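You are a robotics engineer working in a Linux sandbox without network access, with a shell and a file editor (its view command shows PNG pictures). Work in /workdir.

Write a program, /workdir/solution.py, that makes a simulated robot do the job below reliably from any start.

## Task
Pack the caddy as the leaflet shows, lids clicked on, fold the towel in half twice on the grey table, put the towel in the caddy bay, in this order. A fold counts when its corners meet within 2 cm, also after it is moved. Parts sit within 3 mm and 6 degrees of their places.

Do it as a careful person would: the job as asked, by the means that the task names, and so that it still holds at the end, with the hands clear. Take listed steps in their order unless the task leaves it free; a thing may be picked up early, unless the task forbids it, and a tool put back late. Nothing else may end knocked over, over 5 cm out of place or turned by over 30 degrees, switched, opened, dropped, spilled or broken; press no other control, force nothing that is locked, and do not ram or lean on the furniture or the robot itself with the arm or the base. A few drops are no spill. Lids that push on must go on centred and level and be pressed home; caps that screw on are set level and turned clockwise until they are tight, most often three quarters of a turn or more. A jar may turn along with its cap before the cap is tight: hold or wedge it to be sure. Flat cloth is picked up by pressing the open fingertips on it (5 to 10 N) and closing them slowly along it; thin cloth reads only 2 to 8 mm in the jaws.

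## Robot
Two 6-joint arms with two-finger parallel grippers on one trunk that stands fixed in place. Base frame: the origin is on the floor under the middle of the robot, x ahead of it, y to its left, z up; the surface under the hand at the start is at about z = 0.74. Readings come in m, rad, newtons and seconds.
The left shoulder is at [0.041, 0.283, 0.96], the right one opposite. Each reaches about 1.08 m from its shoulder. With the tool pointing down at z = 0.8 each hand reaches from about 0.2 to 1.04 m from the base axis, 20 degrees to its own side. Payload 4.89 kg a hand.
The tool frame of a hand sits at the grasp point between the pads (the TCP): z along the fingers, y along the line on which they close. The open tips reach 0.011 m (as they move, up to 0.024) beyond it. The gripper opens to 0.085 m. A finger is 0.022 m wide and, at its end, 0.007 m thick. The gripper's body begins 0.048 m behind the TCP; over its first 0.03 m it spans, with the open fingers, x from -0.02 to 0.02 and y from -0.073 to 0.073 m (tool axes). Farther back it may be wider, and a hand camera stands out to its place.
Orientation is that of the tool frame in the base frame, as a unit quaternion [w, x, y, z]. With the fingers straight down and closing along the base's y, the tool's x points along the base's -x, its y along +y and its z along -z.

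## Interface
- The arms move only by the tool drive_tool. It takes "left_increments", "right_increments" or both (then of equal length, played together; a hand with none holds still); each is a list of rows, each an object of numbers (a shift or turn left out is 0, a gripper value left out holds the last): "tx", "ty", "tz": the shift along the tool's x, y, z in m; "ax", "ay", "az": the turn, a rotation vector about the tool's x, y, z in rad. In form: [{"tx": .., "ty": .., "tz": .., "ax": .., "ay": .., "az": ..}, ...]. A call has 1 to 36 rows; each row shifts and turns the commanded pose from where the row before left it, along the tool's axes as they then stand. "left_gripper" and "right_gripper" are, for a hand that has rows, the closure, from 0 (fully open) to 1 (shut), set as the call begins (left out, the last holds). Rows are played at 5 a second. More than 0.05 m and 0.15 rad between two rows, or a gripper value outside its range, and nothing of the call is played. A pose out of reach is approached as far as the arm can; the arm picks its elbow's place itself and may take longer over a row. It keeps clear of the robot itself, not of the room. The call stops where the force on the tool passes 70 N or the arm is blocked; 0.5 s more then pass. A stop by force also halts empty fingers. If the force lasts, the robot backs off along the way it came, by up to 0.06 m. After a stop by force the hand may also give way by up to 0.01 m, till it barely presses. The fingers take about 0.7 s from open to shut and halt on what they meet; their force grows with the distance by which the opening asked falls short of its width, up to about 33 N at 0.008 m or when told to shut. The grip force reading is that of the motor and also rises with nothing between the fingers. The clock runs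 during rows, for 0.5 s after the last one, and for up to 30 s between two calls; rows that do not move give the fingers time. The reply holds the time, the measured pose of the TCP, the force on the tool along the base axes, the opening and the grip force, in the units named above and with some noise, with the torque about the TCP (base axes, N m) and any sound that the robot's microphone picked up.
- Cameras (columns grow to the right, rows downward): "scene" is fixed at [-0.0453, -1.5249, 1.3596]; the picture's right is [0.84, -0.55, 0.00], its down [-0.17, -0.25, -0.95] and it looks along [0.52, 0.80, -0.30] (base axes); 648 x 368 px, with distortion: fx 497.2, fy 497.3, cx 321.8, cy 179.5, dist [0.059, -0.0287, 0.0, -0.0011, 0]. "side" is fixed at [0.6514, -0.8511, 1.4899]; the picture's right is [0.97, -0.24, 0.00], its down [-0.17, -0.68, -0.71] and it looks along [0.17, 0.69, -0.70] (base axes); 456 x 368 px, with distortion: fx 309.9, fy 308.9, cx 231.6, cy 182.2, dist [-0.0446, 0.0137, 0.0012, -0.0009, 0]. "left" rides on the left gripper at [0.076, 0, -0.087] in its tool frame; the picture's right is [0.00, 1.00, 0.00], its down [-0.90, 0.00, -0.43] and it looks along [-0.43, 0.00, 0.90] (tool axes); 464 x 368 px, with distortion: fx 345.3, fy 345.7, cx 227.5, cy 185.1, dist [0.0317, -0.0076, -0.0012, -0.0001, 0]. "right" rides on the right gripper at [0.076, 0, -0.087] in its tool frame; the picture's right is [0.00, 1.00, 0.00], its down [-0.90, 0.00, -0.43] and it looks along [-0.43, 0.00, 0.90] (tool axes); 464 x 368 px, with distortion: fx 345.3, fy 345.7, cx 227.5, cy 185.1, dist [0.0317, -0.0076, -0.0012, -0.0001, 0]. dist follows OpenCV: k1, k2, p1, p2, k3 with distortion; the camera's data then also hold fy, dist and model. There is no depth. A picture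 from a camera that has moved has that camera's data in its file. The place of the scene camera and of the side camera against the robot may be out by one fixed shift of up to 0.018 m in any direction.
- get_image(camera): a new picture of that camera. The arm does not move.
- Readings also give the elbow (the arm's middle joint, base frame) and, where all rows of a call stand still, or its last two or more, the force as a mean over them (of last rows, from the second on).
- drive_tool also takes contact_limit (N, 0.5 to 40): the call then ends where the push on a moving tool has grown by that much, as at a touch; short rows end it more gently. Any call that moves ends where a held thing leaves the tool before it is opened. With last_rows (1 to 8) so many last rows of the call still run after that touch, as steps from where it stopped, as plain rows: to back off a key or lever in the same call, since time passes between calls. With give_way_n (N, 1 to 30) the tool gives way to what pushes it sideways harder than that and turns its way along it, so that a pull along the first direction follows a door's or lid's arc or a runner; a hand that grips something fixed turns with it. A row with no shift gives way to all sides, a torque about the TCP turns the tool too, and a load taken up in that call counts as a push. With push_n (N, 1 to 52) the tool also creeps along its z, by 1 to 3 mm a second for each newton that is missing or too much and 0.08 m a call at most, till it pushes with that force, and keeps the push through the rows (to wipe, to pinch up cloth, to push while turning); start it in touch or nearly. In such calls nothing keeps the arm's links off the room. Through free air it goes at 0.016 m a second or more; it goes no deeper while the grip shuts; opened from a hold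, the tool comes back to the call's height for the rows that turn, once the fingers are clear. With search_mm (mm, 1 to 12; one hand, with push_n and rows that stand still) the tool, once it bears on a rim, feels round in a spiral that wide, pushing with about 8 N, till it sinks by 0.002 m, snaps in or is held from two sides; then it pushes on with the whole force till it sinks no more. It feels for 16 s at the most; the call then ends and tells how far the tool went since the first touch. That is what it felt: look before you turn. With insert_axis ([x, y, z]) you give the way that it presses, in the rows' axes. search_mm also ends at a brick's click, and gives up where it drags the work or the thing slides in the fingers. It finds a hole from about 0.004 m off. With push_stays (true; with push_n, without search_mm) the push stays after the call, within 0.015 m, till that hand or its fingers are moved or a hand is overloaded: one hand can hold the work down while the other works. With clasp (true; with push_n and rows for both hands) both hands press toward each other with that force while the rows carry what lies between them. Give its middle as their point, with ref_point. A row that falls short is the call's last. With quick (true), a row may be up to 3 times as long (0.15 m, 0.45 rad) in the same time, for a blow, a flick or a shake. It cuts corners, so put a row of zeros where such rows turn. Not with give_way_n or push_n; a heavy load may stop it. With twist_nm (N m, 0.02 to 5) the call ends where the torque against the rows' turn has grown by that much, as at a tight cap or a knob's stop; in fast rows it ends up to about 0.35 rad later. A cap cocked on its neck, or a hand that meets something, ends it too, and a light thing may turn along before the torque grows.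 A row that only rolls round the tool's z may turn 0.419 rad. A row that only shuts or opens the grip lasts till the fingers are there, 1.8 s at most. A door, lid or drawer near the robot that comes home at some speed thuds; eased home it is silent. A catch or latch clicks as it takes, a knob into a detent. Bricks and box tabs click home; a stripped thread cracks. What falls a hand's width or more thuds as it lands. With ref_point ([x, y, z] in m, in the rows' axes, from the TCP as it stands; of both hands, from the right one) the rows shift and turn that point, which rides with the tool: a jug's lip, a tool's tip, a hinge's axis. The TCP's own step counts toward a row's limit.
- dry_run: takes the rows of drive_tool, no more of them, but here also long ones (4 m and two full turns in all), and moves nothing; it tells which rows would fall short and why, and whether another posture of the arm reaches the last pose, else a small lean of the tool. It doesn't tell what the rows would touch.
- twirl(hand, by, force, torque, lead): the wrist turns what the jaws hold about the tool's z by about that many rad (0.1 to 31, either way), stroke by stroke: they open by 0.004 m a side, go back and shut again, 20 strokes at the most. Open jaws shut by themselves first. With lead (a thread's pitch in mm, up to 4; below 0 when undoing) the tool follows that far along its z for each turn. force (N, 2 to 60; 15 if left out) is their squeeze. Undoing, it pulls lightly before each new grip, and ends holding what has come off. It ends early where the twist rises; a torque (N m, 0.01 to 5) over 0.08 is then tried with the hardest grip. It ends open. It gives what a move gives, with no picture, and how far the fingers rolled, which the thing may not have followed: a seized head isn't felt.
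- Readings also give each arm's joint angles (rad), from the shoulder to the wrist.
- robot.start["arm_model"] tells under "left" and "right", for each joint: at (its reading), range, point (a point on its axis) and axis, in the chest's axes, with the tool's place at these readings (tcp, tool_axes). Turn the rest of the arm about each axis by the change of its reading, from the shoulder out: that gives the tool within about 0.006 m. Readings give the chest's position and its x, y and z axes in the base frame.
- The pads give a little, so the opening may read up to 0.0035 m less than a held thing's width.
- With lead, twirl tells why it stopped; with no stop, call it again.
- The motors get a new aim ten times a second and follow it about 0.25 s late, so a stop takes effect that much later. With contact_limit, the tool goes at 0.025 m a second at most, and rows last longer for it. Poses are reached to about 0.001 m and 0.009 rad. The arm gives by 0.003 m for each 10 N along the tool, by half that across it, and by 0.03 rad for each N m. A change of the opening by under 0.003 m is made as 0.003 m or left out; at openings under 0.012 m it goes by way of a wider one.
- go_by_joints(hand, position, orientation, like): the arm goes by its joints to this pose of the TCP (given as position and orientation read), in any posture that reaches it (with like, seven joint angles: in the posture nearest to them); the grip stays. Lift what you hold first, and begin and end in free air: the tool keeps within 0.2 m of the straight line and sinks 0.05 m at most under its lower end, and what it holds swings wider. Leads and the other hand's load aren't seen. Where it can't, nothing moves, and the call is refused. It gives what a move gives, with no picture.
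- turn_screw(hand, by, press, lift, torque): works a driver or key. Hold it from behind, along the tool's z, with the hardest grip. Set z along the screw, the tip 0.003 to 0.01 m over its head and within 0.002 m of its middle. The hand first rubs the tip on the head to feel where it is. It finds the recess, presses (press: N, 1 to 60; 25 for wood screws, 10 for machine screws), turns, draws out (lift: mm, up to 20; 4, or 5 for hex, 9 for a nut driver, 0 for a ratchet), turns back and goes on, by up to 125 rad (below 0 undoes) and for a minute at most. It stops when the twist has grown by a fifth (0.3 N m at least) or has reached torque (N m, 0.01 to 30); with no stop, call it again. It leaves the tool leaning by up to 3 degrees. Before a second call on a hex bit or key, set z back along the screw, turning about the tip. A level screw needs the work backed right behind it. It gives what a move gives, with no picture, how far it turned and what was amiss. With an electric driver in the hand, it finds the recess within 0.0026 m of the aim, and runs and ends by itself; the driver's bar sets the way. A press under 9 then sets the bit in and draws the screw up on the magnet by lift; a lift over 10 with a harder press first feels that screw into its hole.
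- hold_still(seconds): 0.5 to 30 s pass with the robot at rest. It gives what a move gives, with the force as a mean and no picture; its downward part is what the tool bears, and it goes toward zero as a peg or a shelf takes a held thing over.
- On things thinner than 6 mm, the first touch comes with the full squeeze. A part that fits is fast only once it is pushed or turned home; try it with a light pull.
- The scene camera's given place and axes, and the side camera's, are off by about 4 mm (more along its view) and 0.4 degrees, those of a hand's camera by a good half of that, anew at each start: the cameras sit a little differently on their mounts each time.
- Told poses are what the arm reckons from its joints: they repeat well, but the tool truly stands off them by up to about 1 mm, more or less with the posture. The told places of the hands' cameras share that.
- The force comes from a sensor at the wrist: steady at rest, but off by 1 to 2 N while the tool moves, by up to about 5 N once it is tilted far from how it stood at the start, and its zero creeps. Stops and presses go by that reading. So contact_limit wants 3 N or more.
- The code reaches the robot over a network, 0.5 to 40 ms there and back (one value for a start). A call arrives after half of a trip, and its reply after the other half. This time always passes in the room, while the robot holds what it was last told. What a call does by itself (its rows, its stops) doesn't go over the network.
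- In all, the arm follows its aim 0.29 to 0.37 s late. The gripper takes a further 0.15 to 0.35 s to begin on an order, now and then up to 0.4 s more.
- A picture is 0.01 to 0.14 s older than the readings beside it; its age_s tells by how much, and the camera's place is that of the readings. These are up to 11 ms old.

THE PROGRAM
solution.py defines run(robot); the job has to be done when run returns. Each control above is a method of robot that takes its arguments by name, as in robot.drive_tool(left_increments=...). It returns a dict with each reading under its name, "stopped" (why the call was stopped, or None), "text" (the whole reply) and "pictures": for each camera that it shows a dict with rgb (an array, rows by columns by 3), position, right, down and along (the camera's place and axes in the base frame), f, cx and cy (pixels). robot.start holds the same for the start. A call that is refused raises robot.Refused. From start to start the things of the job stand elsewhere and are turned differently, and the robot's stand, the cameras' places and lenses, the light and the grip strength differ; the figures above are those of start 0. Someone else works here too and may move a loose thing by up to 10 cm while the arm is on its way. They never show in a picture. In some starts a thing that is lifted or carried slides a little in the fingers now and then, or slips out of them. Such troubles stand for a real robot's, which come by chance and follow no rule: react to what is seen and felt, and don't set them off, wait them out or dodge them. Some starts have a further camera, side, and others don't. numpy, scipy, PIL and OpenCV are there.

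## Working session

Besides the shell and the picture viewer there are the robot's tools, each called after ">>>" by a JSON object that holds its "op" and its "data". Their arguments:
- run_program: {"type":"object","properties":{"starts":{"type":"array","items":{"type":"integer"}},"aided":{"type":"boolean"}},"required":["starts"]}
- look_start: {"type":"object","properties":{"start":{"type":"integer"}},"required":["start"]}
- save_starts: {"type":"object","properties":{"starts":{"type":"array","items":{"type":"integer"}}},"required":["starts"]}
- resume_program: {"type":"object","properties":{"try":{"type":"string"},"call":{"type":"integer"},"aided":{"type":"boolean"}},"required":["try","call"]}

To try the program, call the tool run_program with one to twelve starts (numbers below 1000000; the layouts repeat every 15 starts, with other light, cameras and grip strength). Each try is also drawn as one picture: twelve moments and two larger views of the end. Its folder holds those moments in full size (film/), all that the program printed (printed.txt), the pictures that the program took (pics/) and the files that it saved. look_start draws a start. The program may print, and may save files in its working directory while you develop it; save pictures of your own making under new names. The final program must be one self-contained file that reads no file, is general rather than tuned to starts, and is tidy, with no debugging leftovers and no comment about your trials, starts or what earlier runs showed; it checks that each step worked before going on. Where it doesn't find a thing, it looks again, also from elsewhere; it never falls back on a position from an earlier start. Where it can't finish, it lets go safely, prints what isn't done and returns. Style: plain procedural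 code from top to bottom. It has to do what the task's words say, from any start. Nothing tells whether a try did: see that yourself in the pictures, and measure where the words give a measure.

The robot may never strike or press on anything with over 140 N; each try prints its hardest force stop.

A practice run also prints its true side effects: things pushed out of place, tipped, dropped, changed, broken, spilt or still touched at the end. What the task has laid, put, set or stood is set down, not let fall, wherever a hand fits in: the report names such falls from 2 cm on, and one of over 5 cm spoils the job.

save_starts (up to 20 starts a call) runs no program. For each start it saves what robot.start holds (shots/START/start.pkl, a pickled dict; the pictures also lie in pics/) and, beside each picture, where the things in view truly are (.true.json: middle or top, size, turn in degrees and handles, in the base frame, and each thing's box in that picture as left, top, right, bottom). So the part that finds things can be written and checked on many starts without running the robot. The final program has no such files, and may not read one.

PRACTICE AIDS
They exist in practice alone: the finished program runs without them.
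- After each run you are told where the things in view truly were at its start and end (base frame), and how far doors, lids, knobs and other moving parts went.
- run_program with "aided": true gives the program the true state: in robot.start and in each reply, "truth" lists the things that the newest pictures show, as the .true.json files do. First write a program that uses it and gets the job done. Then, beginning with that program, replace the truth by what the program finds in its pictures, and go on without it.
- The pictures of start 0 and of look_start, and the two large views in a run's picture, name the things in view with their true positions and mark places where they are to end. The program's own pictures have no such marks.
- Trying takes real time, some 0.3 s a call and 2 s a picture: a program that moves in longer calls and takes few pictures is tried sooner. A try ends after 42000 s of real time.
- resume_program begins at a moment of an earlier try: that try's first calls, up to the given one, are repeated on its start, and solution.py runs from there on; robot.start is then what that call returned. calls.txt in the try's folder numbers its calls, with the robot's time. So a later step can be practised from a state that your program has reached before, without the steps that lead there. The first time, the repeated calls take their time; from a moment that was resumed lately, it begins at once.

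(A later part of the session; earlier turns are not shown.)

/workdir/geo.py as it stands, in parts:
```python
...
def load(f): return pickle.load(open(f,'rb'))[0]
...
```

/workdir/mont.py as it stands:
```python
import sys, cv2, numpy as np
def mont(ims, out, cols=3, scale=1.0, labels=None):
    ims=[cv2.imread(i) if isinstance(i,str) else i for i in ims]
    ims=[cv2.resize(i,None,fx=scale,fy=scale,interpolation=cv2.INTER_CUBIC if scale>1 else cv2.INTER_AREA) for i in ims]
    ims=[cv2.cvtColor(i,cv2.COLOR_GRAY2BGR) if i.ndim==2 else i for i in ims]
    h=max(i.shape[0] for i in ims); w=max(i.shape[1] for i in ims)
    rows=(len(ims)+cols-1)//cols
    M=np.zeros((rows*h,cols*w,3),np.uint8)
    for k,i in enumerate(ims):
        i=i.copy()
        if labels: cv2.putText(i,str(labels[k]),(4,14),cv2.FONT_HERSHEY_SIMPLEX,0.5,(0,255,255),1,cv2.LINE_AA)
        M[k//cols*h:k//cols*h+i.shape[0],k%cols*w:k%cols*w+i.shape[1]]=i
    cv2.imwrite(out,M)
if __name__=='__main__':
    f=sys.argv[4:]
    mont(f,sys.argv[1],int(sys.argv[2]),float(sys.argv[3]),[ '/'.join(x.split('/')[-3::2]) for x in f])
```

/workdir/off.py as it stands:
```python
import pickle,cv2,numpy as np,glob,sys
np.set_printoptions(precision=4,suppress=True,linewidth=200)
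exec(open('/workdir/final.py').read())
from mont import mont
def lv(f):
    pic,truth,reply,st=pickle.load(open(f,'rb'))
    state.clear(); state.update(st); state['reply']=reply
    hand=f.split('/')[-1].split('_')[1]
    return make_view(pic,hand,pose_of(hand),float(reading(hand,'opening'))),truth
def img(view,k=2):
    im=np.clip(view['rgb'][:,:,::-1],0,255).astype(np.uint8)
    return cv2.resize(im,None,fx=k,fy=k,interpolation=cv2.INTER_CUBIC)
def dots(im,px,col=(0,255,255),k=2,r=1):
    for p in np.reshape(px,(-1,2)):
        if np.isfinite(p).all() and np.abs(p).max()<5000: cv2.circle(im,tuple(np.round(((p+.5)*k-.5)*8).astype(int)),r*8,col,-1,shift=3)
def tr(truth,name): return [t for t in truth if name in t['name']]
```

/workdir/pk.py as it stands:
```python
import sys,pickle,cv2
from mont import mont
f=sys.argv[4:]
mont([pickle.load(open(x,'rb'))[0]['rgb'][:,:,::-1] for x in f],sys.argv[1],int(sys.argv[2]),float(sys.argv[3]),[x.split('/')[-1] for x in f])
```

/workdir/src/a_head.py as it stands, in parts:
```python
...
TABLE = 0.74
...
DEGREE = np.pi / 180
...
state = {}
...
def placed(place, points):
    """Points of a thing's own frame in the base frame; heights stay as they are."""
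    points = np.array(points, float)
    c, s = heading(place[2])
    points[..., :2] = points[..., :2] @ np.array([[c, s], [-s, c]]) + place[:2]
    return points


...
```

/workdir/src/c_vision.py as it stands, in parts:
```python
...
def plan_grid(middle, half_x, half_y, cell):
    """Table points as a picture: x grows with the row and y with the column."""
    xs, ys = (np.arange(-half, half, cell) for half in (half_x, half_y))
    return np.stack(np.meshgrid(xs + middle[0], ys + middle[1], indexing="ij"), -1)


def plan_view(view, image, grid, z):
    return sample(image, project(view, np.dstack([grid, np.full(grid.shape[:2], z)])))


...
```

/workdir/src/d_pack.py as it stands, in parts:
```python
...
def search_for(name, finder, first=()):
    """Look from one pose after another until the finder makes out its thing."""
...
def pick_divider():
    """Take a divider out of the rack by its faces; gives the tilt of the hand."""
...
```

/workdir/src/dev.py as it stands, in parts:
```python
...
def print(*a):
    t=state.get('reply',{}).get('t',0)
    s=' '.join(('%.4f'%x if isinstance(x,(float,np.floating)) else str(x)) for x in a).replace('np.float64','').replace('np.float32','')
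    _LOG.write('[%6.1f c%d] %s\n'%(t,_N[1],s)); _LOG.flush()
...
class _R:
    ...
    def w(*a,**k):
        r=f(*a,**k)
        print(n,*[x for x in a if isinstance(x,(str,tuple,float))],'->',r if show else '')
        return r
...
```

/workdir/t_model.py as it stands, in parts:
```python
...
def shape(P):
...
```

```bash
cd /workdir; for s in 1 3 4 5 6 7 8 9 10 11 12; do echo "== $s"; grep "divider at\|first touch\|divider left" runs/006_start$s/log.txt | sed -E "s/^\[ *([0-9.]*)[^]]*\] /\1 /; s/! wait<insert_divider .'the right tool went since the first touch://; s/; the commanded.*//; s/stopped in row 1 .right hand.://; s/divider //; s/([0-9]\.[0-9])[0-9]+( |\])/\1\2/g" | awk '/ at /{sub(/\] \[.*/,"]")} {printf "%s | ", $0} /left/{print ""}' | tr -s ' ' | cut -c1-420; done
```

```text
== 1
48.5 at (0.0028, 0) [ 2.1 -0.1 56.0] | 60.2 [-0.0027, 0.0003, -0.0]', ' it sank and bears again, or is held from two sides | 60.2 at (0.0028, 0) [-0.7 0.1 0.0] | 61.5 left 0.0 [ 1.1 -0.4 0.9] | 
90.0 at (-0.0025, 0.0012) [-2.5 1.8 55.1] | 106.6 [0.0006, 0.0067, -0.0]', ' it sank and bears again, or is held from two sides | 106.6 at (-0.0025, 0.0012) [-1.6 8.4 -1.1] | 107.8 left -0.0 [0.4 0. 1.7] | 
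134.7 at (0, -0.0018) [-0.6 -1.7 54.0] | 143.2 [-0.0009, 0.0026, -0.0]', ' it sank and bears again, or is held from two sides | 143.2 at (0, -0.0018) [-1.3 1.1 0.1] | 144.4 left 0.0 [ 0.3 -0.4 2.3] | 
== 3
47.3 at (0.0028, 0) [ 2.7 -0.0 56.2] | 55.2 [-0.0032, -0.0004, -0.0]', ' it sank and bears again, or is held from two sides | 55.2 at (0.0028, 0) [-0.2 -0.5 0.5] | 56.5 left 0.0 [0.7 0.5 1.1] | 
85.8 at (-0.0025, 0.0012) [-1.9 0.6 54.9] | 92.4 [0.0024, -0.0006, -0.0]', ' it sank and bears again, or is held from two sides | 92.4 at (-0.0025, 0.0012) [ 0.5 0.0 -1.3] | 93.7 left -0.0 [0.6 0.1 1.5] | 
123.1 at (0, -0.0018) [ 0.3 -1.9 53.9] | 131.0 [-0.0003, 0.0024, -0.0]', ' it sank and bears again, or is held from two sides | 131.0 at (0, -0.0018) [-0.0 0.3 -0.1] | 132.3 left -0.0 [0.9 0.4 1.1] | 
== 4
50.4 at (0.0028, 0) [ 2.4 0.1 56.3] | 58.3 [-0.0036, -0.0006, -0.0]', ' it sank and bears again, or is held from two sides | 58.3 at (0.0028, 0) [-1.4 -0.3 -0.0] | 59.6 left -0.0 [ 0.5 -0.2 2. ] | 
87.4 at (-0.0025, 0.0012) [-1.6 1.5 56.4] | 97.5 [0.0016, -0.0021, -0.0]', ' it sank and bears again, or is held from two sides | 97.5 at (-0.0025, 0.0012) [ 0.2 -0.5 0.3] | 98.8 left 0.0 [ 0.2 -0.3 1.6] | 
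125.3 at (0, -0.0018) [-0.4 -1.3 42.7] | 128.0 left 0.0 [-0.2 0. 2.3] | 
== 5
48.8 at (0.0028, 0) [ 3.3 0.4 56.2] | 60.3 [-0.0045, 0.0004, -0.0]', ' it sank and bears again, or is held from two sides | 60.3 at (0.0028, 0) [-1.2 0.5 0.1] | 61.6 left 0.0 [-0.1 0.3 0.4] | 
90.0 at (-0.0025, 0.0012) [-2.7 1.0 55.5] | 101.2 [0.0031, -0.0006, -0.0]', ' it sank and bears again, or is held from two sides | 101.2 at (-0.0025, 0.0012) [ 0.2 0.5 -0.8] | 102.5 left -0.0 [0.3 0.3 0.1] | 
131.4 at (0, -0.0018) [-0.0 -2.4 53.8] | 140.0 [0.0, 0.0028, -0.0]', ' it sank and bears again, or is held from two sides | 140.0 at (0, -0.0018) [-0.0 0.2 -0.4] | 141.3 left -0.0 [-0.7 -0.1 1.3] | 
== 6
45.9 at (0.0028, 0) [ 3.0 0.0 55.4] | 56.0 [-0.0033, -0.0013, -0.0]', ' it sank and bears again, or is held from two sides | 56.0 at (0.0028, 0) [-0.3 -0.8 -0.4] | 57.4 left -0.0 [ 0.2 0.5 -0.1] | 
85.9 at (-0.0025, 0.0012) [-2.4 1.2 55.9] | 100.6 [0.0031, 0.0062, -0.0]', ' it sank and bears again, or is held from two sides | 100.6 at (-0.0025, 0.0012) [0.8 7.4 0.0] | 101.9 left 0.0 [0.1 0.4 0.2] | 
124.6 at (0, -0.0018) [-0.2 -1.3 47.0] | 134.2 [-0.0012, -0.0019, 0.0]', ' it sank and bears again, or is held from two sides | 134.2 at (0, -0.0018) [-1.0 -3.2 0.2] | 135.6 left 0.0 [0.1 0.3 0.2] | 
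== 7
44.6 at (0.0028, 0) [ 2.3 0.0 56.3] | 53.5 [-0.0035, -0.0006, -0.0]', ' it sank and bears again, or is held from two sides | 53.5 at (0.0028, 0) [-1.2 -0.4 -0.0] | 54.7 left -0.0 [1.1 1.4 2.8] | 
82.5 at (-0.0025, 0.0012) [-2.4 0.8 56.0] | 89.2 [0.002, 0.0001, -0.0]', ' it sank and bears again, or is held from two sides | 89.2 at (-0.0025, 0.0012) [-0.0 0.9 0.0] | 90.5 left 0.0 [1.1 0.8 2.7] | 
115.1 at (0, -0.0018) [ 0.4 -1.7 54.5] | 123.6 [-0.0004, 0.0028, -0.0]', ' it sank and bears again, or is held from two sides | 123.6 at (0, -0.0018) [0.3 1.3 0.3] | 124.8 left 0.0 [0.8 1. 1.9] | 
== 8
62.7 at (0.0028, 0) [ 3.0 0.3 53.5] | 79.9 [0.0035, -0.0049, 0.0]'] | 79.9 at (0.0028, 0) [ 6.3 -4.6 53.6] | 96.7 [0.0051, -0.0023, 0.0]'] | 96.7 at (0.0028, 0) [11.3 -7.0 54.1] | 113.5 [0.0029, -0.005, 0.0]'] | 137.5 at (-0.0025, 0.0012) [-1.8 1.0 56.2] | 143.7 [0.0024, -0.0012, -0.0]', ' it sank and bears again, or is held from two sides | 143.7 at (-0.0025, 0.0012) [ 0.3 -0.1 -0.4] | 145.0 left -0.0 [-0.3 0.2 0.5]
169.9 at (0, -0.0018) [-0.5 -1.2 41.7] | 172.5 left 0.0 [0.3 1.5 0.7] | 
175.1 left 0.0 [-5.2 1.9 25.1] | 
== 9
50.6 at (0.0028, 0) [ 2.7 0.3 55.8] | 58.8 [-0.0019, -0.0003, -0.0]', ' it sank and bears again, or is held from two sides | 58.8 at (0.0028, 0) [ 0.8 0.2 -0.2] | 60.1 left -0.0 [0.3 0.3 1. ] | 
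87.2 at (-0.0025, 0.0012) [-2.6 1.5 55.5] | 95.9 [0.0029, -0.0009, -0.0]', ' it sank and bears again, or is held from two sides | 95.9 at (-0.0025, 0.0012) [ 0.4 1.0 -0.0] | 97.2 left -0.0 [0.5 0.2 1.2] | 
126.2 at (0, -0.0018) [ 0.2 -1.1 42.4] | 129.1 left -0.0 [1.3 0.5 0.9] | 
== 10
50.9 at (0.0028, 0) [ 2.2 0.4 55.4] | 62.2 [-0.0034, -0.0008, -0.0]', ' it sank and bears again, or is held from two sides | 62.2 at (0.0028, 0) [-1.1 -0.5 -0.3] | 63.5 left -0.0 [-0.4 -0.4 0.6] | 
89.4 at (-0.0025, 0.0012) [-2.3 1.3 56.1] | 102.1 [0.0031, -0.0016, -0.0]', ' it sank and bears again, or is held from two sides | 102.1 at (-0.0025, 0.0012) [ 0.9 -0.1 -0.3] | 103.3 left -0.0 [0.1 0.1 0.3] | 
132.5 at (0, -0.0018) [ 0.0 -2.1 53.6] | 138.5 [0.0006, 0.0014, -0.0]', ' it sank and bears again, or is held from two sides | 138.5 at (0, -0.0018) [ 0.5 -0.5 -0.1] | 139.8 left -0.0 [ 0.4 -0.4 1.2] | 
== 11
45.8 at (0.0028, 0) [ 1.7 0.2 52.9] | 63.4 [-0.0021, 0.0105, -0.0]'] | 63.4 at (0.0028, 0) [ 0.5 10.4 -0.9] | 64.8 left -0.0 [-2.5 -3.4 2.1] | 
89.1 at (-0.0025, 0.0012) [-1.9 1.3 55.7] | 95.7 [0.003, -0.0006, -0.0]', ' it sank and bears again, or is held from two sides | 95.7 at (-0.0025, 0.0012) [ 1.0 0.4 -0.3] | 96.9 left -0.0 [-0.2 -0.8 1.9] | 
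122.6 at (0, -0.0018) [-0.0 -1.6 42.2] | 125.6 left -0.0 [ 0.5 -1.1 0.7] | 
== 12
49.6 at (0.0028, 0) [ 3.7 0.3 56.3] | 64.9 [-0.0055, 0.0003, -0.0]', ' it sank and bears again, or is held from two sides | 64.9 at (0.0028, 0) [-1.8 0.5 0.3] | 66.1 left 0.0 [ 0.3 -0.8 1.5] | 
114.2 at (-0.0025, 0.0012) [-2.6 1.4 55.6] | 123.8 [0.0038, -0.0002, -0.0]', ' it sank and bears again, or is held from two sides | 123.8 at (-0.0025, 0.0012) [ 0.9 1.1 -0.6] | 125.1 left -0.0 [ 0.4 -0.3 1.4] | 
154.6 at (0, -0.0018) [ 0.1 -1.7 53.8] | 162.6 [-0.0014, 0.003, -0.0]', ' it sank and bears again, or is held from two sides | 162.6 at (0, -0.0018) [-1.1 0.5 -0.4] | 163.9 left -0.0 [ 1.7 -0.2 1.4] | 
```

```bash
cd /workdir; grep -h "watch" runs/006_start{1,4,10,8,3,12}/log.txt | cut -c1-150; grep -h "track" runs/006_start{0,4}/log.txt | cut -c1-100; grep -h "sight share" runs/006_start*/log.txt | awk '{printf "%s ",$NF}'; python3 pk.py v/a.png 4 0.85 runs/006_start0/{095,111,145,187,213,236,306}*.pkl $(ls runs/006_start4/*.pkl | tail -5)
```

```text
[ 550.0 c315] find_watch -> [ 0.9897 -0.5633  2.6463]
[ 553.7 c317] find_watch -> [ 0.9899 -0.5639  2.6424]
[ 553.7 c317] sight ('watch', 'black') -> [ 0.9899 -0.5639  2.6424]
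[ 564.7 c323] grip ('watch', 'black') 0.0488 33.0 [ 0.  -0.1  3.2]
[ 565.8 c324] pick ('watch', 'black') -> ('right', (-3.141592653589793), 0.17453292519943295, False)
[ 579.8 c330] find_watch -> None
[ 579.8 c330] sight ('watch', 'black') -> None
[ 579.8 c330] Trying again: the black watch isn't where it was seen
[ 584.7 c333] find_watch -> None
[ 587.2 c335] find_watch -> [ 0.7761 -0.0934 -2.9045]
[ 592.0 c337] find_watch -> [ 0.7761 -0.0927 -2.9091]
[ 592.0 c337] sight ('watch', 'black') -> [ 0.7761 -0.0927 -2.9091]
[ 598.8 c342] grip ('watch', 'black') 0.0640 34.0 [-0.7 -0.9  0.8]
[ 599.8 c343] pick ('watch', 'black') -> ('right', (4.71238898038469), 0.0, True)
[ 612.9 c350] watch left 0.0179 [-1.3 -2.3  0.7]
[ 615.4 c353] find_watch 0.7440 -> None
[ 615.4 c353] watch off None [ 0.688  -0.5768] -0.0839
[ 486.4 c297] find_watch -> [ 0.9013 -0.7519  1.2811]
[ 490.5 c299] find_watch -> [ 0.9026 -0.7519  1.2766]
[ 490.5 c299] sight ('watch', 'black') -> [ 0.9026 -0.7519  1.2766]
[ 498.9 c305] grip ('watch', 'black') 0.0641 30.9 [-0.1 -0.3  1.2]
[ 500.1 c306] pick ('watch', 'black') -> ('right', (-1.5707963267948961), 0.0, True)
[ 509.1 c312] watch left 0.0171 [-0.3 -0.9  2. ]
[ 511.7 c315] find_watch 0.7440 -> None
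[ 511.7 c315] watch off None [ 0.7104 -0.6141] -0.0028
[ 527.4 c318] find_watch -> [ 0.9683 -0.4215 -1.9461]
[ 531.3 c320] find_watch -> [ 0.9622 -0.4365  1.1919]
[ 531.3 c320] sight ('watch', 'black') -> [ 0.9622 -0.4365  1.1919]
[ 534.4 c322] find_watch -> [ 0.9619 -0.4368  1.1816]
[ 534.4 c322] sight ('watch', 'black') -> [ 0.9619 -0.4368  1.1816]
[ 543.5 c328] grip ('watch', 'black') 0.0490 25.7 [ 0.8 -0.2  0. ]
[ 544.9 c329] pick ('watch', 'black') -> ('right', (-2.220446049250313e-16), 0.0, False)
[ 559.1 c335] find_watch -> [ 0.7307 -0.1026  0.3204]
[ 559.1 c335] sight ('watch', 'black') -> [ 0.7307 -0.1026  0.3204]
[ 567.1 c341] grip ('watch', 'black') 0.0641 30.7 [0.7 0.  1.3]
[ 568.2 c342] pick ('watch', 'black') -> ('right', (-1.5707963267948961), 0.0, True)
[ 578.1 c349] watch left 0.0178 [ 0.9 -3.5  1.4]
[ 580.7 c352] find_watch 0.7440 -> None
[ 580.7 c352] watch off None [ 0.7   -0.504] -0.0278
[ 595.3 c336]    ! move<travel<search_for<stow_watch ['hardest press of base, trunk or arm so far: 50 N']
[ 595.3 c337] find_watch -> [ 0.9722 -0.5782 -1.1948]
[ 599.2 c339] find_watch -> None
[ 599.2 c339] sight ('watch', 'black') -> None
[ 599.2 c339] Trying again: the black watch isn't where it was seen
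[ 603.6 c341]    ! move<travel<search_for<stow_watch ['hardest press of base, trunk or arm so far: 50 N']
[ 603.6 c342] find_watch -> [ 0.9725 -0.5788 -1.2037]
[ 607.5 c344] find_watch -> None
[ 607.5 c344] sight ('watch', 'black') -> None
[ 607.5 c344] Trying again: the black watch isn't where it was seen
[ 608.6 c345] GAVE UP stow_watch failed
[ 580.3 c331] find_watch -> [ 0.9737 -0.5361  1.7103]
[ 584.5 c333] find_watch -> [ 0.9732 -0.5367  1.7217]
[ 584.5 c333] sight ('watch', 'black') -> [ 0.9732 -0.5367  1.7217]
[ 593.1 c339] grip ('watch', 'black') 0.0488 27.9 [ 1.  -0.1  0.3]
[ 594.2 c340] pick ('watch', 'black') -> ('right', (-3.141592653589794), 0.17453292519943295, False)
[ 609.0 c346] find_watch -> [ 0.7353 -0.2091 -2.9689]
[ 609.0 c346] sight ('watch', 'black') -> [ 0.7353 -0.2091 -2.9689]
[ 616.2 c351] grip ('watch', 'black') 0.0640 33.3 [-0.2  0.   0.6]
[ 617.3 c352] pick ('watch', 'black') -> ('right', (1.5707963267948966), 0.0, True)
[ 630.0 c358] watch left 0.0007 [ 0.8 -0.1  1.2]
[ 632.8 c361] find_watch 0.7440 -> [ 0.7171 -0.6143  0.0249]
[ 632.8 c361] watch off [ 0.7171 -0.6143  0.0249] [ 0.7166 -0.6131] 0.0522
[ 500.5 c305] find_watch -> [ 0.9725 -0.3819 -1.1149]
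[ 504.5 c307] find_watch -> [ 0.9717 -0.3819 -1.1267]
[ 504.5 c307] sight ('watch', 'black') -> [ 0.9717 -0.3819 -1.1267]
[ 514.4 c313] grip ('watch', 'black') 0.0488 30.3 [-0.1 -0.2 -0.5]
[ 515.5 c314] pick ('watch', 'black') -> ('right', (2.220446049250313e-16), 0.0, False)
[ 529.9 c320] find_watch -> [ 0.7209 -0.131   0.3261]
[ 529.9 c320] sight ('watch', 'black') -> [ 0.7209 -0.131   0.3261]
[ 538.1 c326] grip ('watch', 'black') 0.0639 37.4 [ 0.3 -0.3  1.5]
[ 539.3 c327] pick ('watch', 'black') -> ('right', (1.5707963267948963), 0.0, True)
[ 561.0 c342] find_watch -> [ 1.0888 -0.5635  1.4665]
[ 561.0 c342] Trying again: the black watch is out of reach
[ 562.2 c343] GAVE UP stow_watch failed
[  42.5 c30] track [ 0.7309 -0.3694 -0.1147] 0.9683 0.0008
[  83.0 c52] track [ 0.7304 -0.3686 -0.1138] 0.9286 0.0010
[ 122.1 c74] track [ 0.7302 -0.3694 -0.1121] 0.9344 0.0006
[ 173.6 c94] track [ 0.7302 -0.374  -0.1122] 0.8286 0.0047
[ 175.6 c96] track [ 0.7303 -0.374  -0.1116] 0.8381 0.0002
[ 202.8 c111] track [ 0.7308 -0.3747 -0.1113] 0.4795 0.0008
[ 233.5 c129] track [ 0.7299 -0.3741 -0.1113] 0.3784 0.0011
[ 259.6 c145] track [ 0.7299 -0.3741 -0.1113] 0.0000 0.0000
[ 322.7 c187] track [ 0.7297 -0.3741 -0.1126] 0.6087 0.0003
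[ 365.1 c213] track [ 0.7303 -0.3739 -0.114 ] 0.4286 0.0006
[ 401.5 c236] track [ 0.7305 -0.3743 -0.115 ] 0.3143 0.0005
[ 405.7 c240] track [ 0.7309 -0.3743 -0.1152] 0.3000 0.0012
[ 409.9 c244] track [ 0.7303 -0.3743 -0.1145] 0.3143 0.0003
[ 457.6 c273] track [ 0.7306 -0.374  -0.1125] 0.4778 0.0005
[  43.8 c30] track [ 0.7359 -0.449  -0.0014] 0.9508 0.0003
[  80.8 c51] track [ 0.7357 -0.4484 -0.0021] 0.9464 0.0005
[ 117.7 c70] track [ 0.7359 -0.4489 -0.0005] 0.9667 0.0004
[ 149.1 c89] track [ 0.7357 -0.4495 -0.001 ] 0.6857 0.0006
[ 178.1 c106] track [ 0.7354 -0.4496 -0.0018] 0.5789 0.0004
[ 205.8 c121] track [ 0.7357 -0.4499  0.0006] 0.2931 0.0002
[ 266.3 c159] track [ 0.7352 -0.4497 -0.0015] 0.2273 0.0002
[ 348.6 c210] track [ 0.7356 -0.4495 -0.0021] 0.5441 0.0002
[ 389.2 c236] track [ 0.7359 -0.4494 -0.0029] 0.5778 0.0003
[ 429.4 c260] track [ 0.7364 -0.4496 -0.0028] 0.6316 0.0005
[ 464.9 c283] track [ 0.7357 -0.4494 -0.0017] 0.3824 0.0007
[ 504.4 c308] track [ 0.7362 -0.4506 -0.0028] 0.6000 0.0014
0.5194 0.4588 0.5094 0.3194 0.8308 0.5846 0.9375 0.7727 0.8485 0.0000 0.0000 0.4278 0.4905 0.4413 0.1667 0.1805 0.2069 0.1695 0.8154 0.8438 0.8333 0.7424 0.4133 0.3515 0.4918 0.2919 0.4308 0.6970 0.9091 0.7273 0.6562 0.4308 0.8636 0.4949 0.4712 0.3427 0.5092 0.0829 0.0845 0.0892 0.0821 0.9394 0.8615 0.7424 0.5303 0.7273 0.4032 0.4759 0.3952 0.3734 0.4615 0.8308 0.7424 0.8485 0.4394 0.6364 0.3316 0.3492 0.3538 0.3368 0.3469 0.3455 0.3523 0.3333 0.8485 0.8923 0.8333 0.6308 0.4118 0.4858 0.4121 0.4811 0.7692 0.9062 0.5909 0.8485 0.4175 0.4691 0.3209 0.4044 0.7344 0.7538 0.7538 0.5455 0.7273 0.2769 0.4764 0.4623 0.4977 0.2978 0.3505 0.8438 0.8030 0.8939 0.6769 0.3490 0.6122 0.5294 0.4593 0.7538 0.9231 0.6818 0.7077 0.8615 0.4844 0.4631 0.4510 0.4083 0.7879 0.7424 0.8594 0.8182 0.6000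 0.5909 0.3608 0.4870 0.4692 0.3774 0.7077 0.8333 0.7879 0.6515 Traceback (most recent call last):
  File "/workdir/pk.py", line 4, in <module>
    mont([pickle.load(open(x,'rb'))[0]['rgb'][:,:,::-1] for x in f],sys.argv[1],int(sys.argv[2]),float(sys.argv[3]),[x.split('/')[-1] for x in f])
                      ~~~~^^^^^^^^
FileNotFoundError: [Errno 2] No such file or directory: 'runs/006_start0/095*.pkl'
```

```bash
cd /workdir; grep -h "hardest" runs/006_start*/log.txt -m1 -H| cut -c1-150;  python3 pk.py v/a.png 4 0.85 runs/006_start0/{111,145,187,213,236,306}*.pkl runs/006_start4/{299,308,315}*.pkl runs/006_start1/330*.pkl runs/006_start8/339*.pkl runs/006_start3/361*.pkl
```

```text
runs/006_start8/log.txt:[ 555.9 c313]    ! move<settle<pick<fetch ['the right forearm leant on something, up to 32 N', 'hardest press of base, trunk o
```

View /workdir/v/a.png

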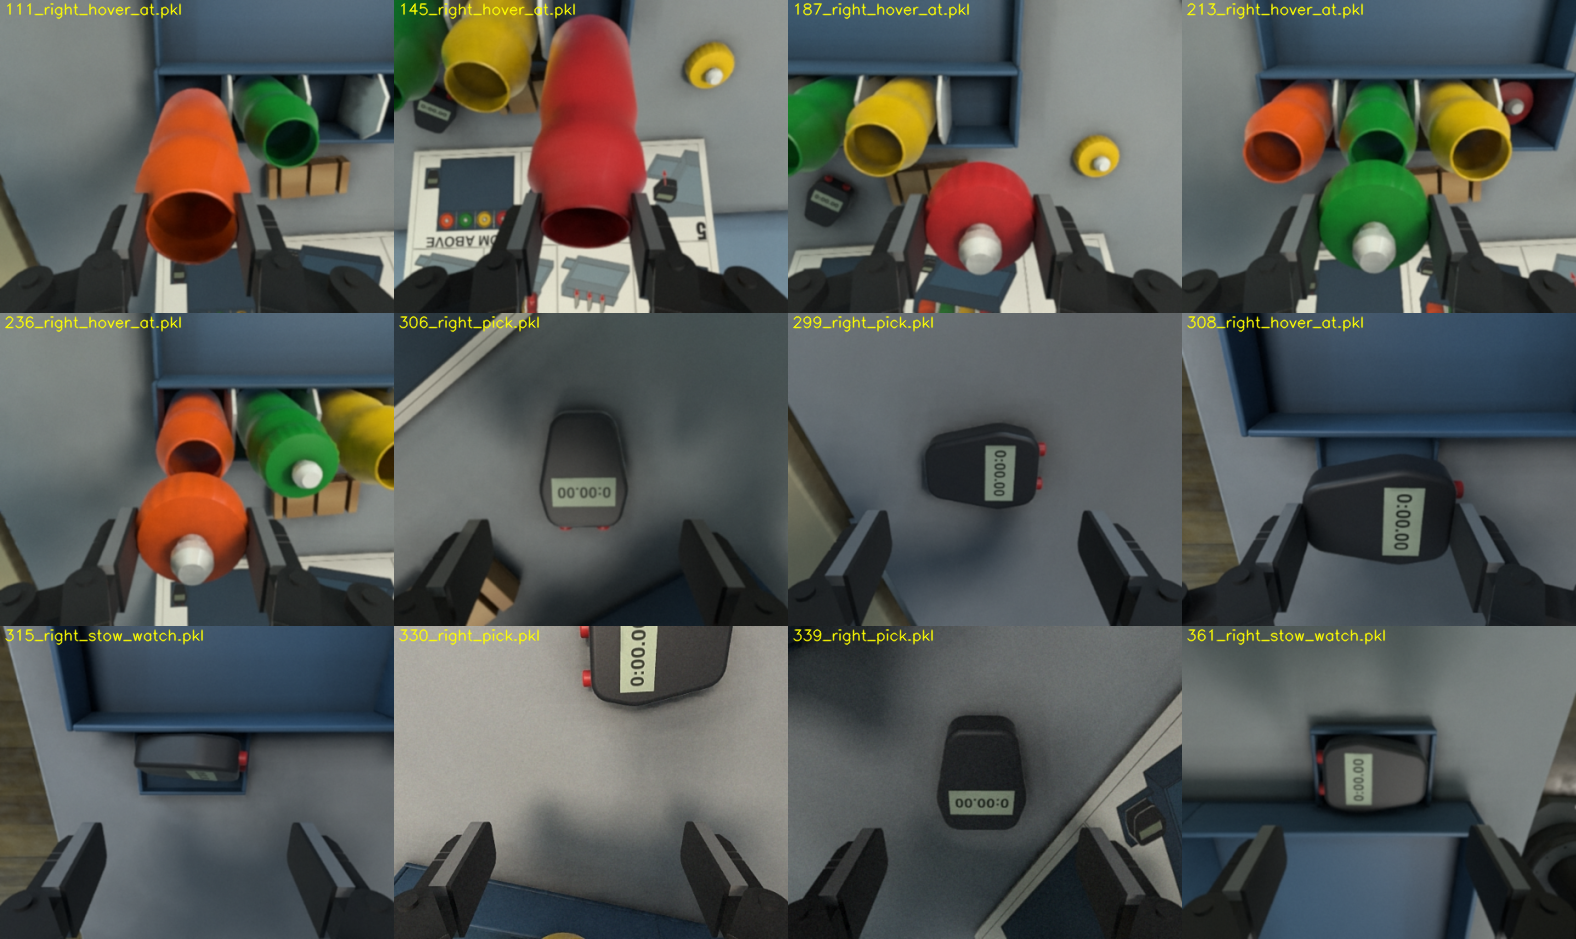

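```bash
cd /workdir; grep -H "sight share 0.[01]" runs/006_start*/log.txt | cut -c10-80; cat > /tmp/t.py <<'E'
exec(open('/workdir/off.py').read())
ims=[]
def rect(v,c,z,yaw=0,h=.05,cell=.0002):
    g=placed((*c,yaw),plan_grid((0,0),h,h,cell))
    im=np.clip(plan_view(v,v['rgb']*1.6,g,z)[::-1,::-1,::-1],0,255).astype(np.uint8).copy()
    for k in range(0,im.shape[0],50):
        im[k,::4]=255; im[::4,k]=255
    return im
for f in ('runs/006_start4/299_right_pick.pkl','runs/006_start0/306_right_pick.pkl','runs/006_start3/361_right_stow_watch.pkl'):
    v,truth=lv(f); w=tr(truth,'stopwatch')[0]; print(w)
    ims.append(rect(v,w['centre'][:2],w['foot_top_z'][1]-.003,(w['yaw']+90)*DEGREE))
mont(ims,'v/a.png',3,1)
E
python3 /tmp/t.py
```

```text
start0/log.txt:[ 486.5 c291] sight share 0.0000
start0/log.txt:[ 503.6 c301] sight share 0.0000
start1/log.txt:[ 290.9 c167] sight share 0.1667
start1/log.txt:[ 324.0 c182] sight share 0.1805
start1/log.txt:[ 389.3 c212] sight share 0.1695
start11/log.txt:[ 356.6 c200] sight share 0.0829
start11/log.txt:[ 390.0 c214] sight share 0.0845
start11/log.txt:[ 421.8 c228] sight share 0.0892
start11/log.txt:[ 454.6 c242] sight share 0.0821
{'name': 'black stopwatch', 'centre': [0.9, -0.753, 0.75], 'size': [0.049, 0.064, 0.02], 'yaw': -17.0, 'tilt': 0, 'foot_top_z': [0.74, 0.76]}
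{'name': 'black stopwatch', 'centre': [0.979, -0.491, 0.75], 'size': [0.049, 0.064, 0.02], 'yaw': 51.0, 'tilt': 0, 'foot_top_z': [0.74, 0.76]}
{'name': 'black stopwatch', 'centre': [0.716, -0.614, 0.754], 'size': [0.049, 0.064, 0.02], 'yaw': -88.0, 'tilt': 0, 'foot_top_z': [0.744, 0.764]}
```

View /workdir/v/a.png

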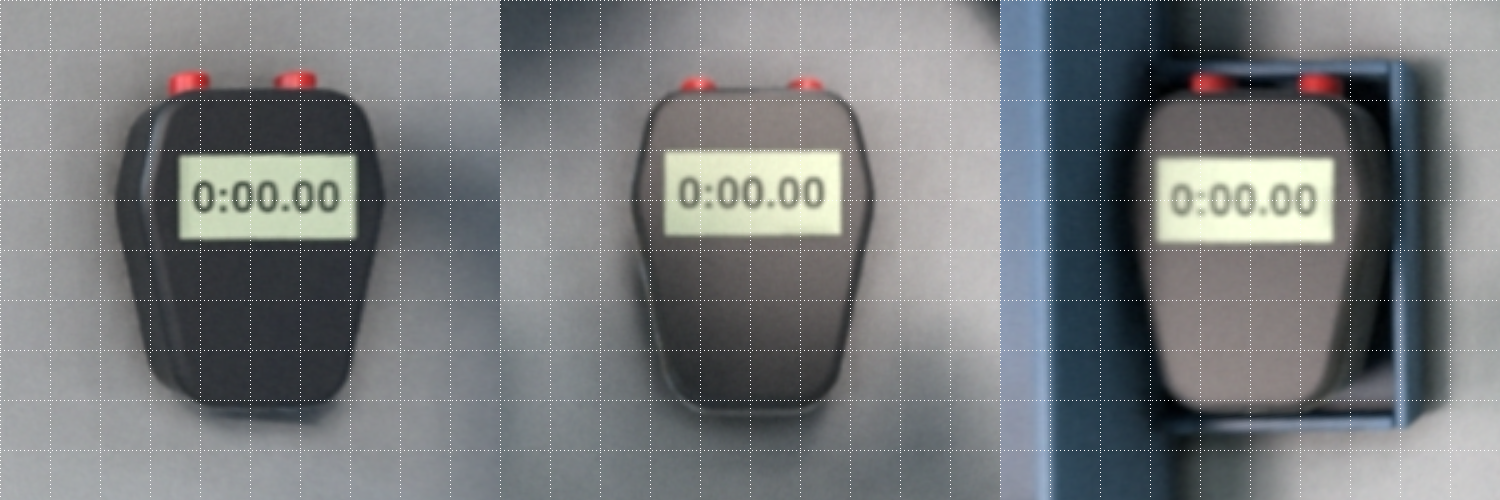

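```bash
cd /workdir; cat > /tmp/t.py <<'E'
exec(open('/workdir/off.py').read())
ims=[]
for s in (0,1,5,12):
    lv(sorted(glob.glob(f'runs/006_start{s}/*pick_divider.pkl'))[0]); st=dict(state)
    v,truth=lv(sorted(glob.glob(f'runs/006_start{s}/*search_for.pkl'))[0]); state['mount']=st['mount']
    g=plan_grid(st['rack'][:2],.2,.4,.001)
    im=np.clip(plan_view(v,v['rgb']*1.3,g,TABLE)[::-1,::-1,::-1],0,255).astype(np.uint8).copy()
    for k in range(0,800,50):
        if k<400: im[k,::4]=255
        im[::4,k]=255
    ims.append(im)
mont(ims,'v/a.png',2,.9)
E
python3 /tmp/t.py
```

```text
(no output)
```

View /workdir/v/a.png

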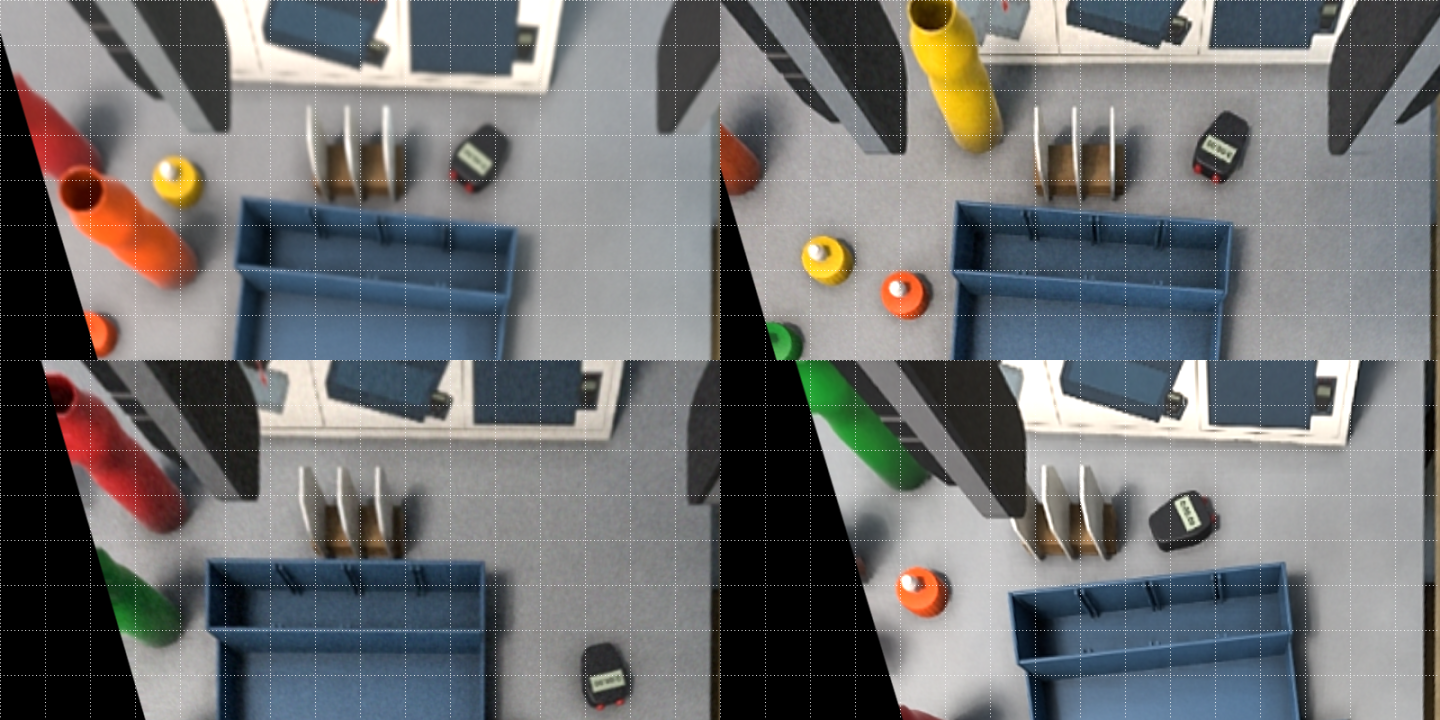

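```bash
cd /workdir; sed -n 5,16p runs/006_start8/log.txt | cut -c1-200; python3 pk.py v/a.png 3 0.9 $(ls runs/006_start8/*.pkl | sed -n 11,13p) $(ls runs/006_start12/*.pkl | sed -n 14,16p); python3 -c "
import pickle,glob
for f in sorted(glob.glob('runs/006_start8/*.pkl'))[10:13]+sorted(glob.glob('runs/006_start12/*.pkl'))[13:16]:
    p=pickle.load(open(f,'rb')); print(f,p[2]['right_position'],[(t['centre'],t['tilt']) for t in p[1] if 'divider' in t['name']])
"
```

```text
[  26.4 c19] find_dividers -> [array([ 0.9658, -0.4462, -0.0025]), array([ 0.9658, -0.4102, -0.0006]), array([ 0.9658, -0.3742, -0.0002])]
[  37.6 c26]    ! move<pick_divider<insert_divider ['stopped in row 2 (right hand): the held thing left the tool; the commanded pose is now the measured one']
[  37.6 c26] Trying again: a move was stopped: stopped in row 2 (right hand): the held thing left the tool; the commanded pose is now the measured one
[  42.2 c29] find_dividers -> [array([ 0.9354, -0.4501, -0.0939]), array([ 0.9658, -0.4101,  0.0033]), array([ 0.9657, -0.3743, -0.0007])]
[  56.5 c40] track [ 0.7266 -0.3894 -0.0689] 0.9180 0.0005
[  56.5 c40] slot [((0.0004999999999999918), (19.315647)), ((0.0006999999999999923), (47.85838))]
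[  62.7 c45] divider at (0.0028, 0) [ 3.0101  0.3181 53.5387] [-0.2  0.2  0.5] [-0.02 -0.09 -0.01]
[  79.9 c46]    ! wait<insert_divider ['the right tool went since the first touch: [0.0035, -0.0049, 0.0]']
[  79.9 c46] divider at (0.0028, 0) [ 6.3101 -4.6819 53.6387] [0.6 3.4 6.6] [ 0.16 -0.26  0.04]
[  96.7 c47]    ! wait<insert_divider ['the right tool went since the first touch: [0.0051, -0.0023, 0.0005]']
[  96.7 c47] divider at (0.0028, 0) [11.3101 -7.0819 54.1387] [-1.6  3.5  6.3] [ 0.13 -0.12  0.02]
[ 113.5 c48]    ! wait<insert_divider ['the right tool went since the first touch: [0.0029, -0.005, 0.0001]']
runs/006_start8/029_right_pick_divider.pkl [0.9414, -0.4037, 0.9396] [([0.965, -0.374, 0.782], 0), ([0.965, -0.41, 0.782], 0), ([0.939, -0.448, 0.782], 9)]
runs/006_start8/031_right_pick_divider.pkl [0.9286, -0.4496, 0.8594] [([0.965, -0.374, 0.782], 0), ([0.965, -0.41, 0.782], 0), ([0.939, -0.448, 0.782], 9)]
runs/006_start8/040_right_hover_at.pkl [0.8449, -0.4662, 0.8905] [([0.965, -0.374, 0.782], 0), ([0.965, -0.41, 0.782], 0), ([0.855, -0.466, 0.852], 7)]
runs/006_start12/053_right_pick_divider.pkl [0.929, -0.2689, 0.9404] [([0.965, -0.224, 0.782], 0), ([0.965, -0.258, 0.782], 4), ([0.857, -0.425, 0.782], 0)]
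runs/006_start12/055_right_pick_divider.pkl [0.9591, -0.2556, 0.8592] [([0.965, -0.224, 0.782], 0), ([0.965, -0.258, 0.782], 4), ([0.857, -0.425, 0.782], 0)]
runs/006_start12/064_right_hover_at.pkl [0.8441, -0.3583, 0.891] [([0.965, -0.224, 0.782], 0), ([0.851, -0.358, 0.854], 0), ([0.857, -0.425, 0.782], 0)]
```

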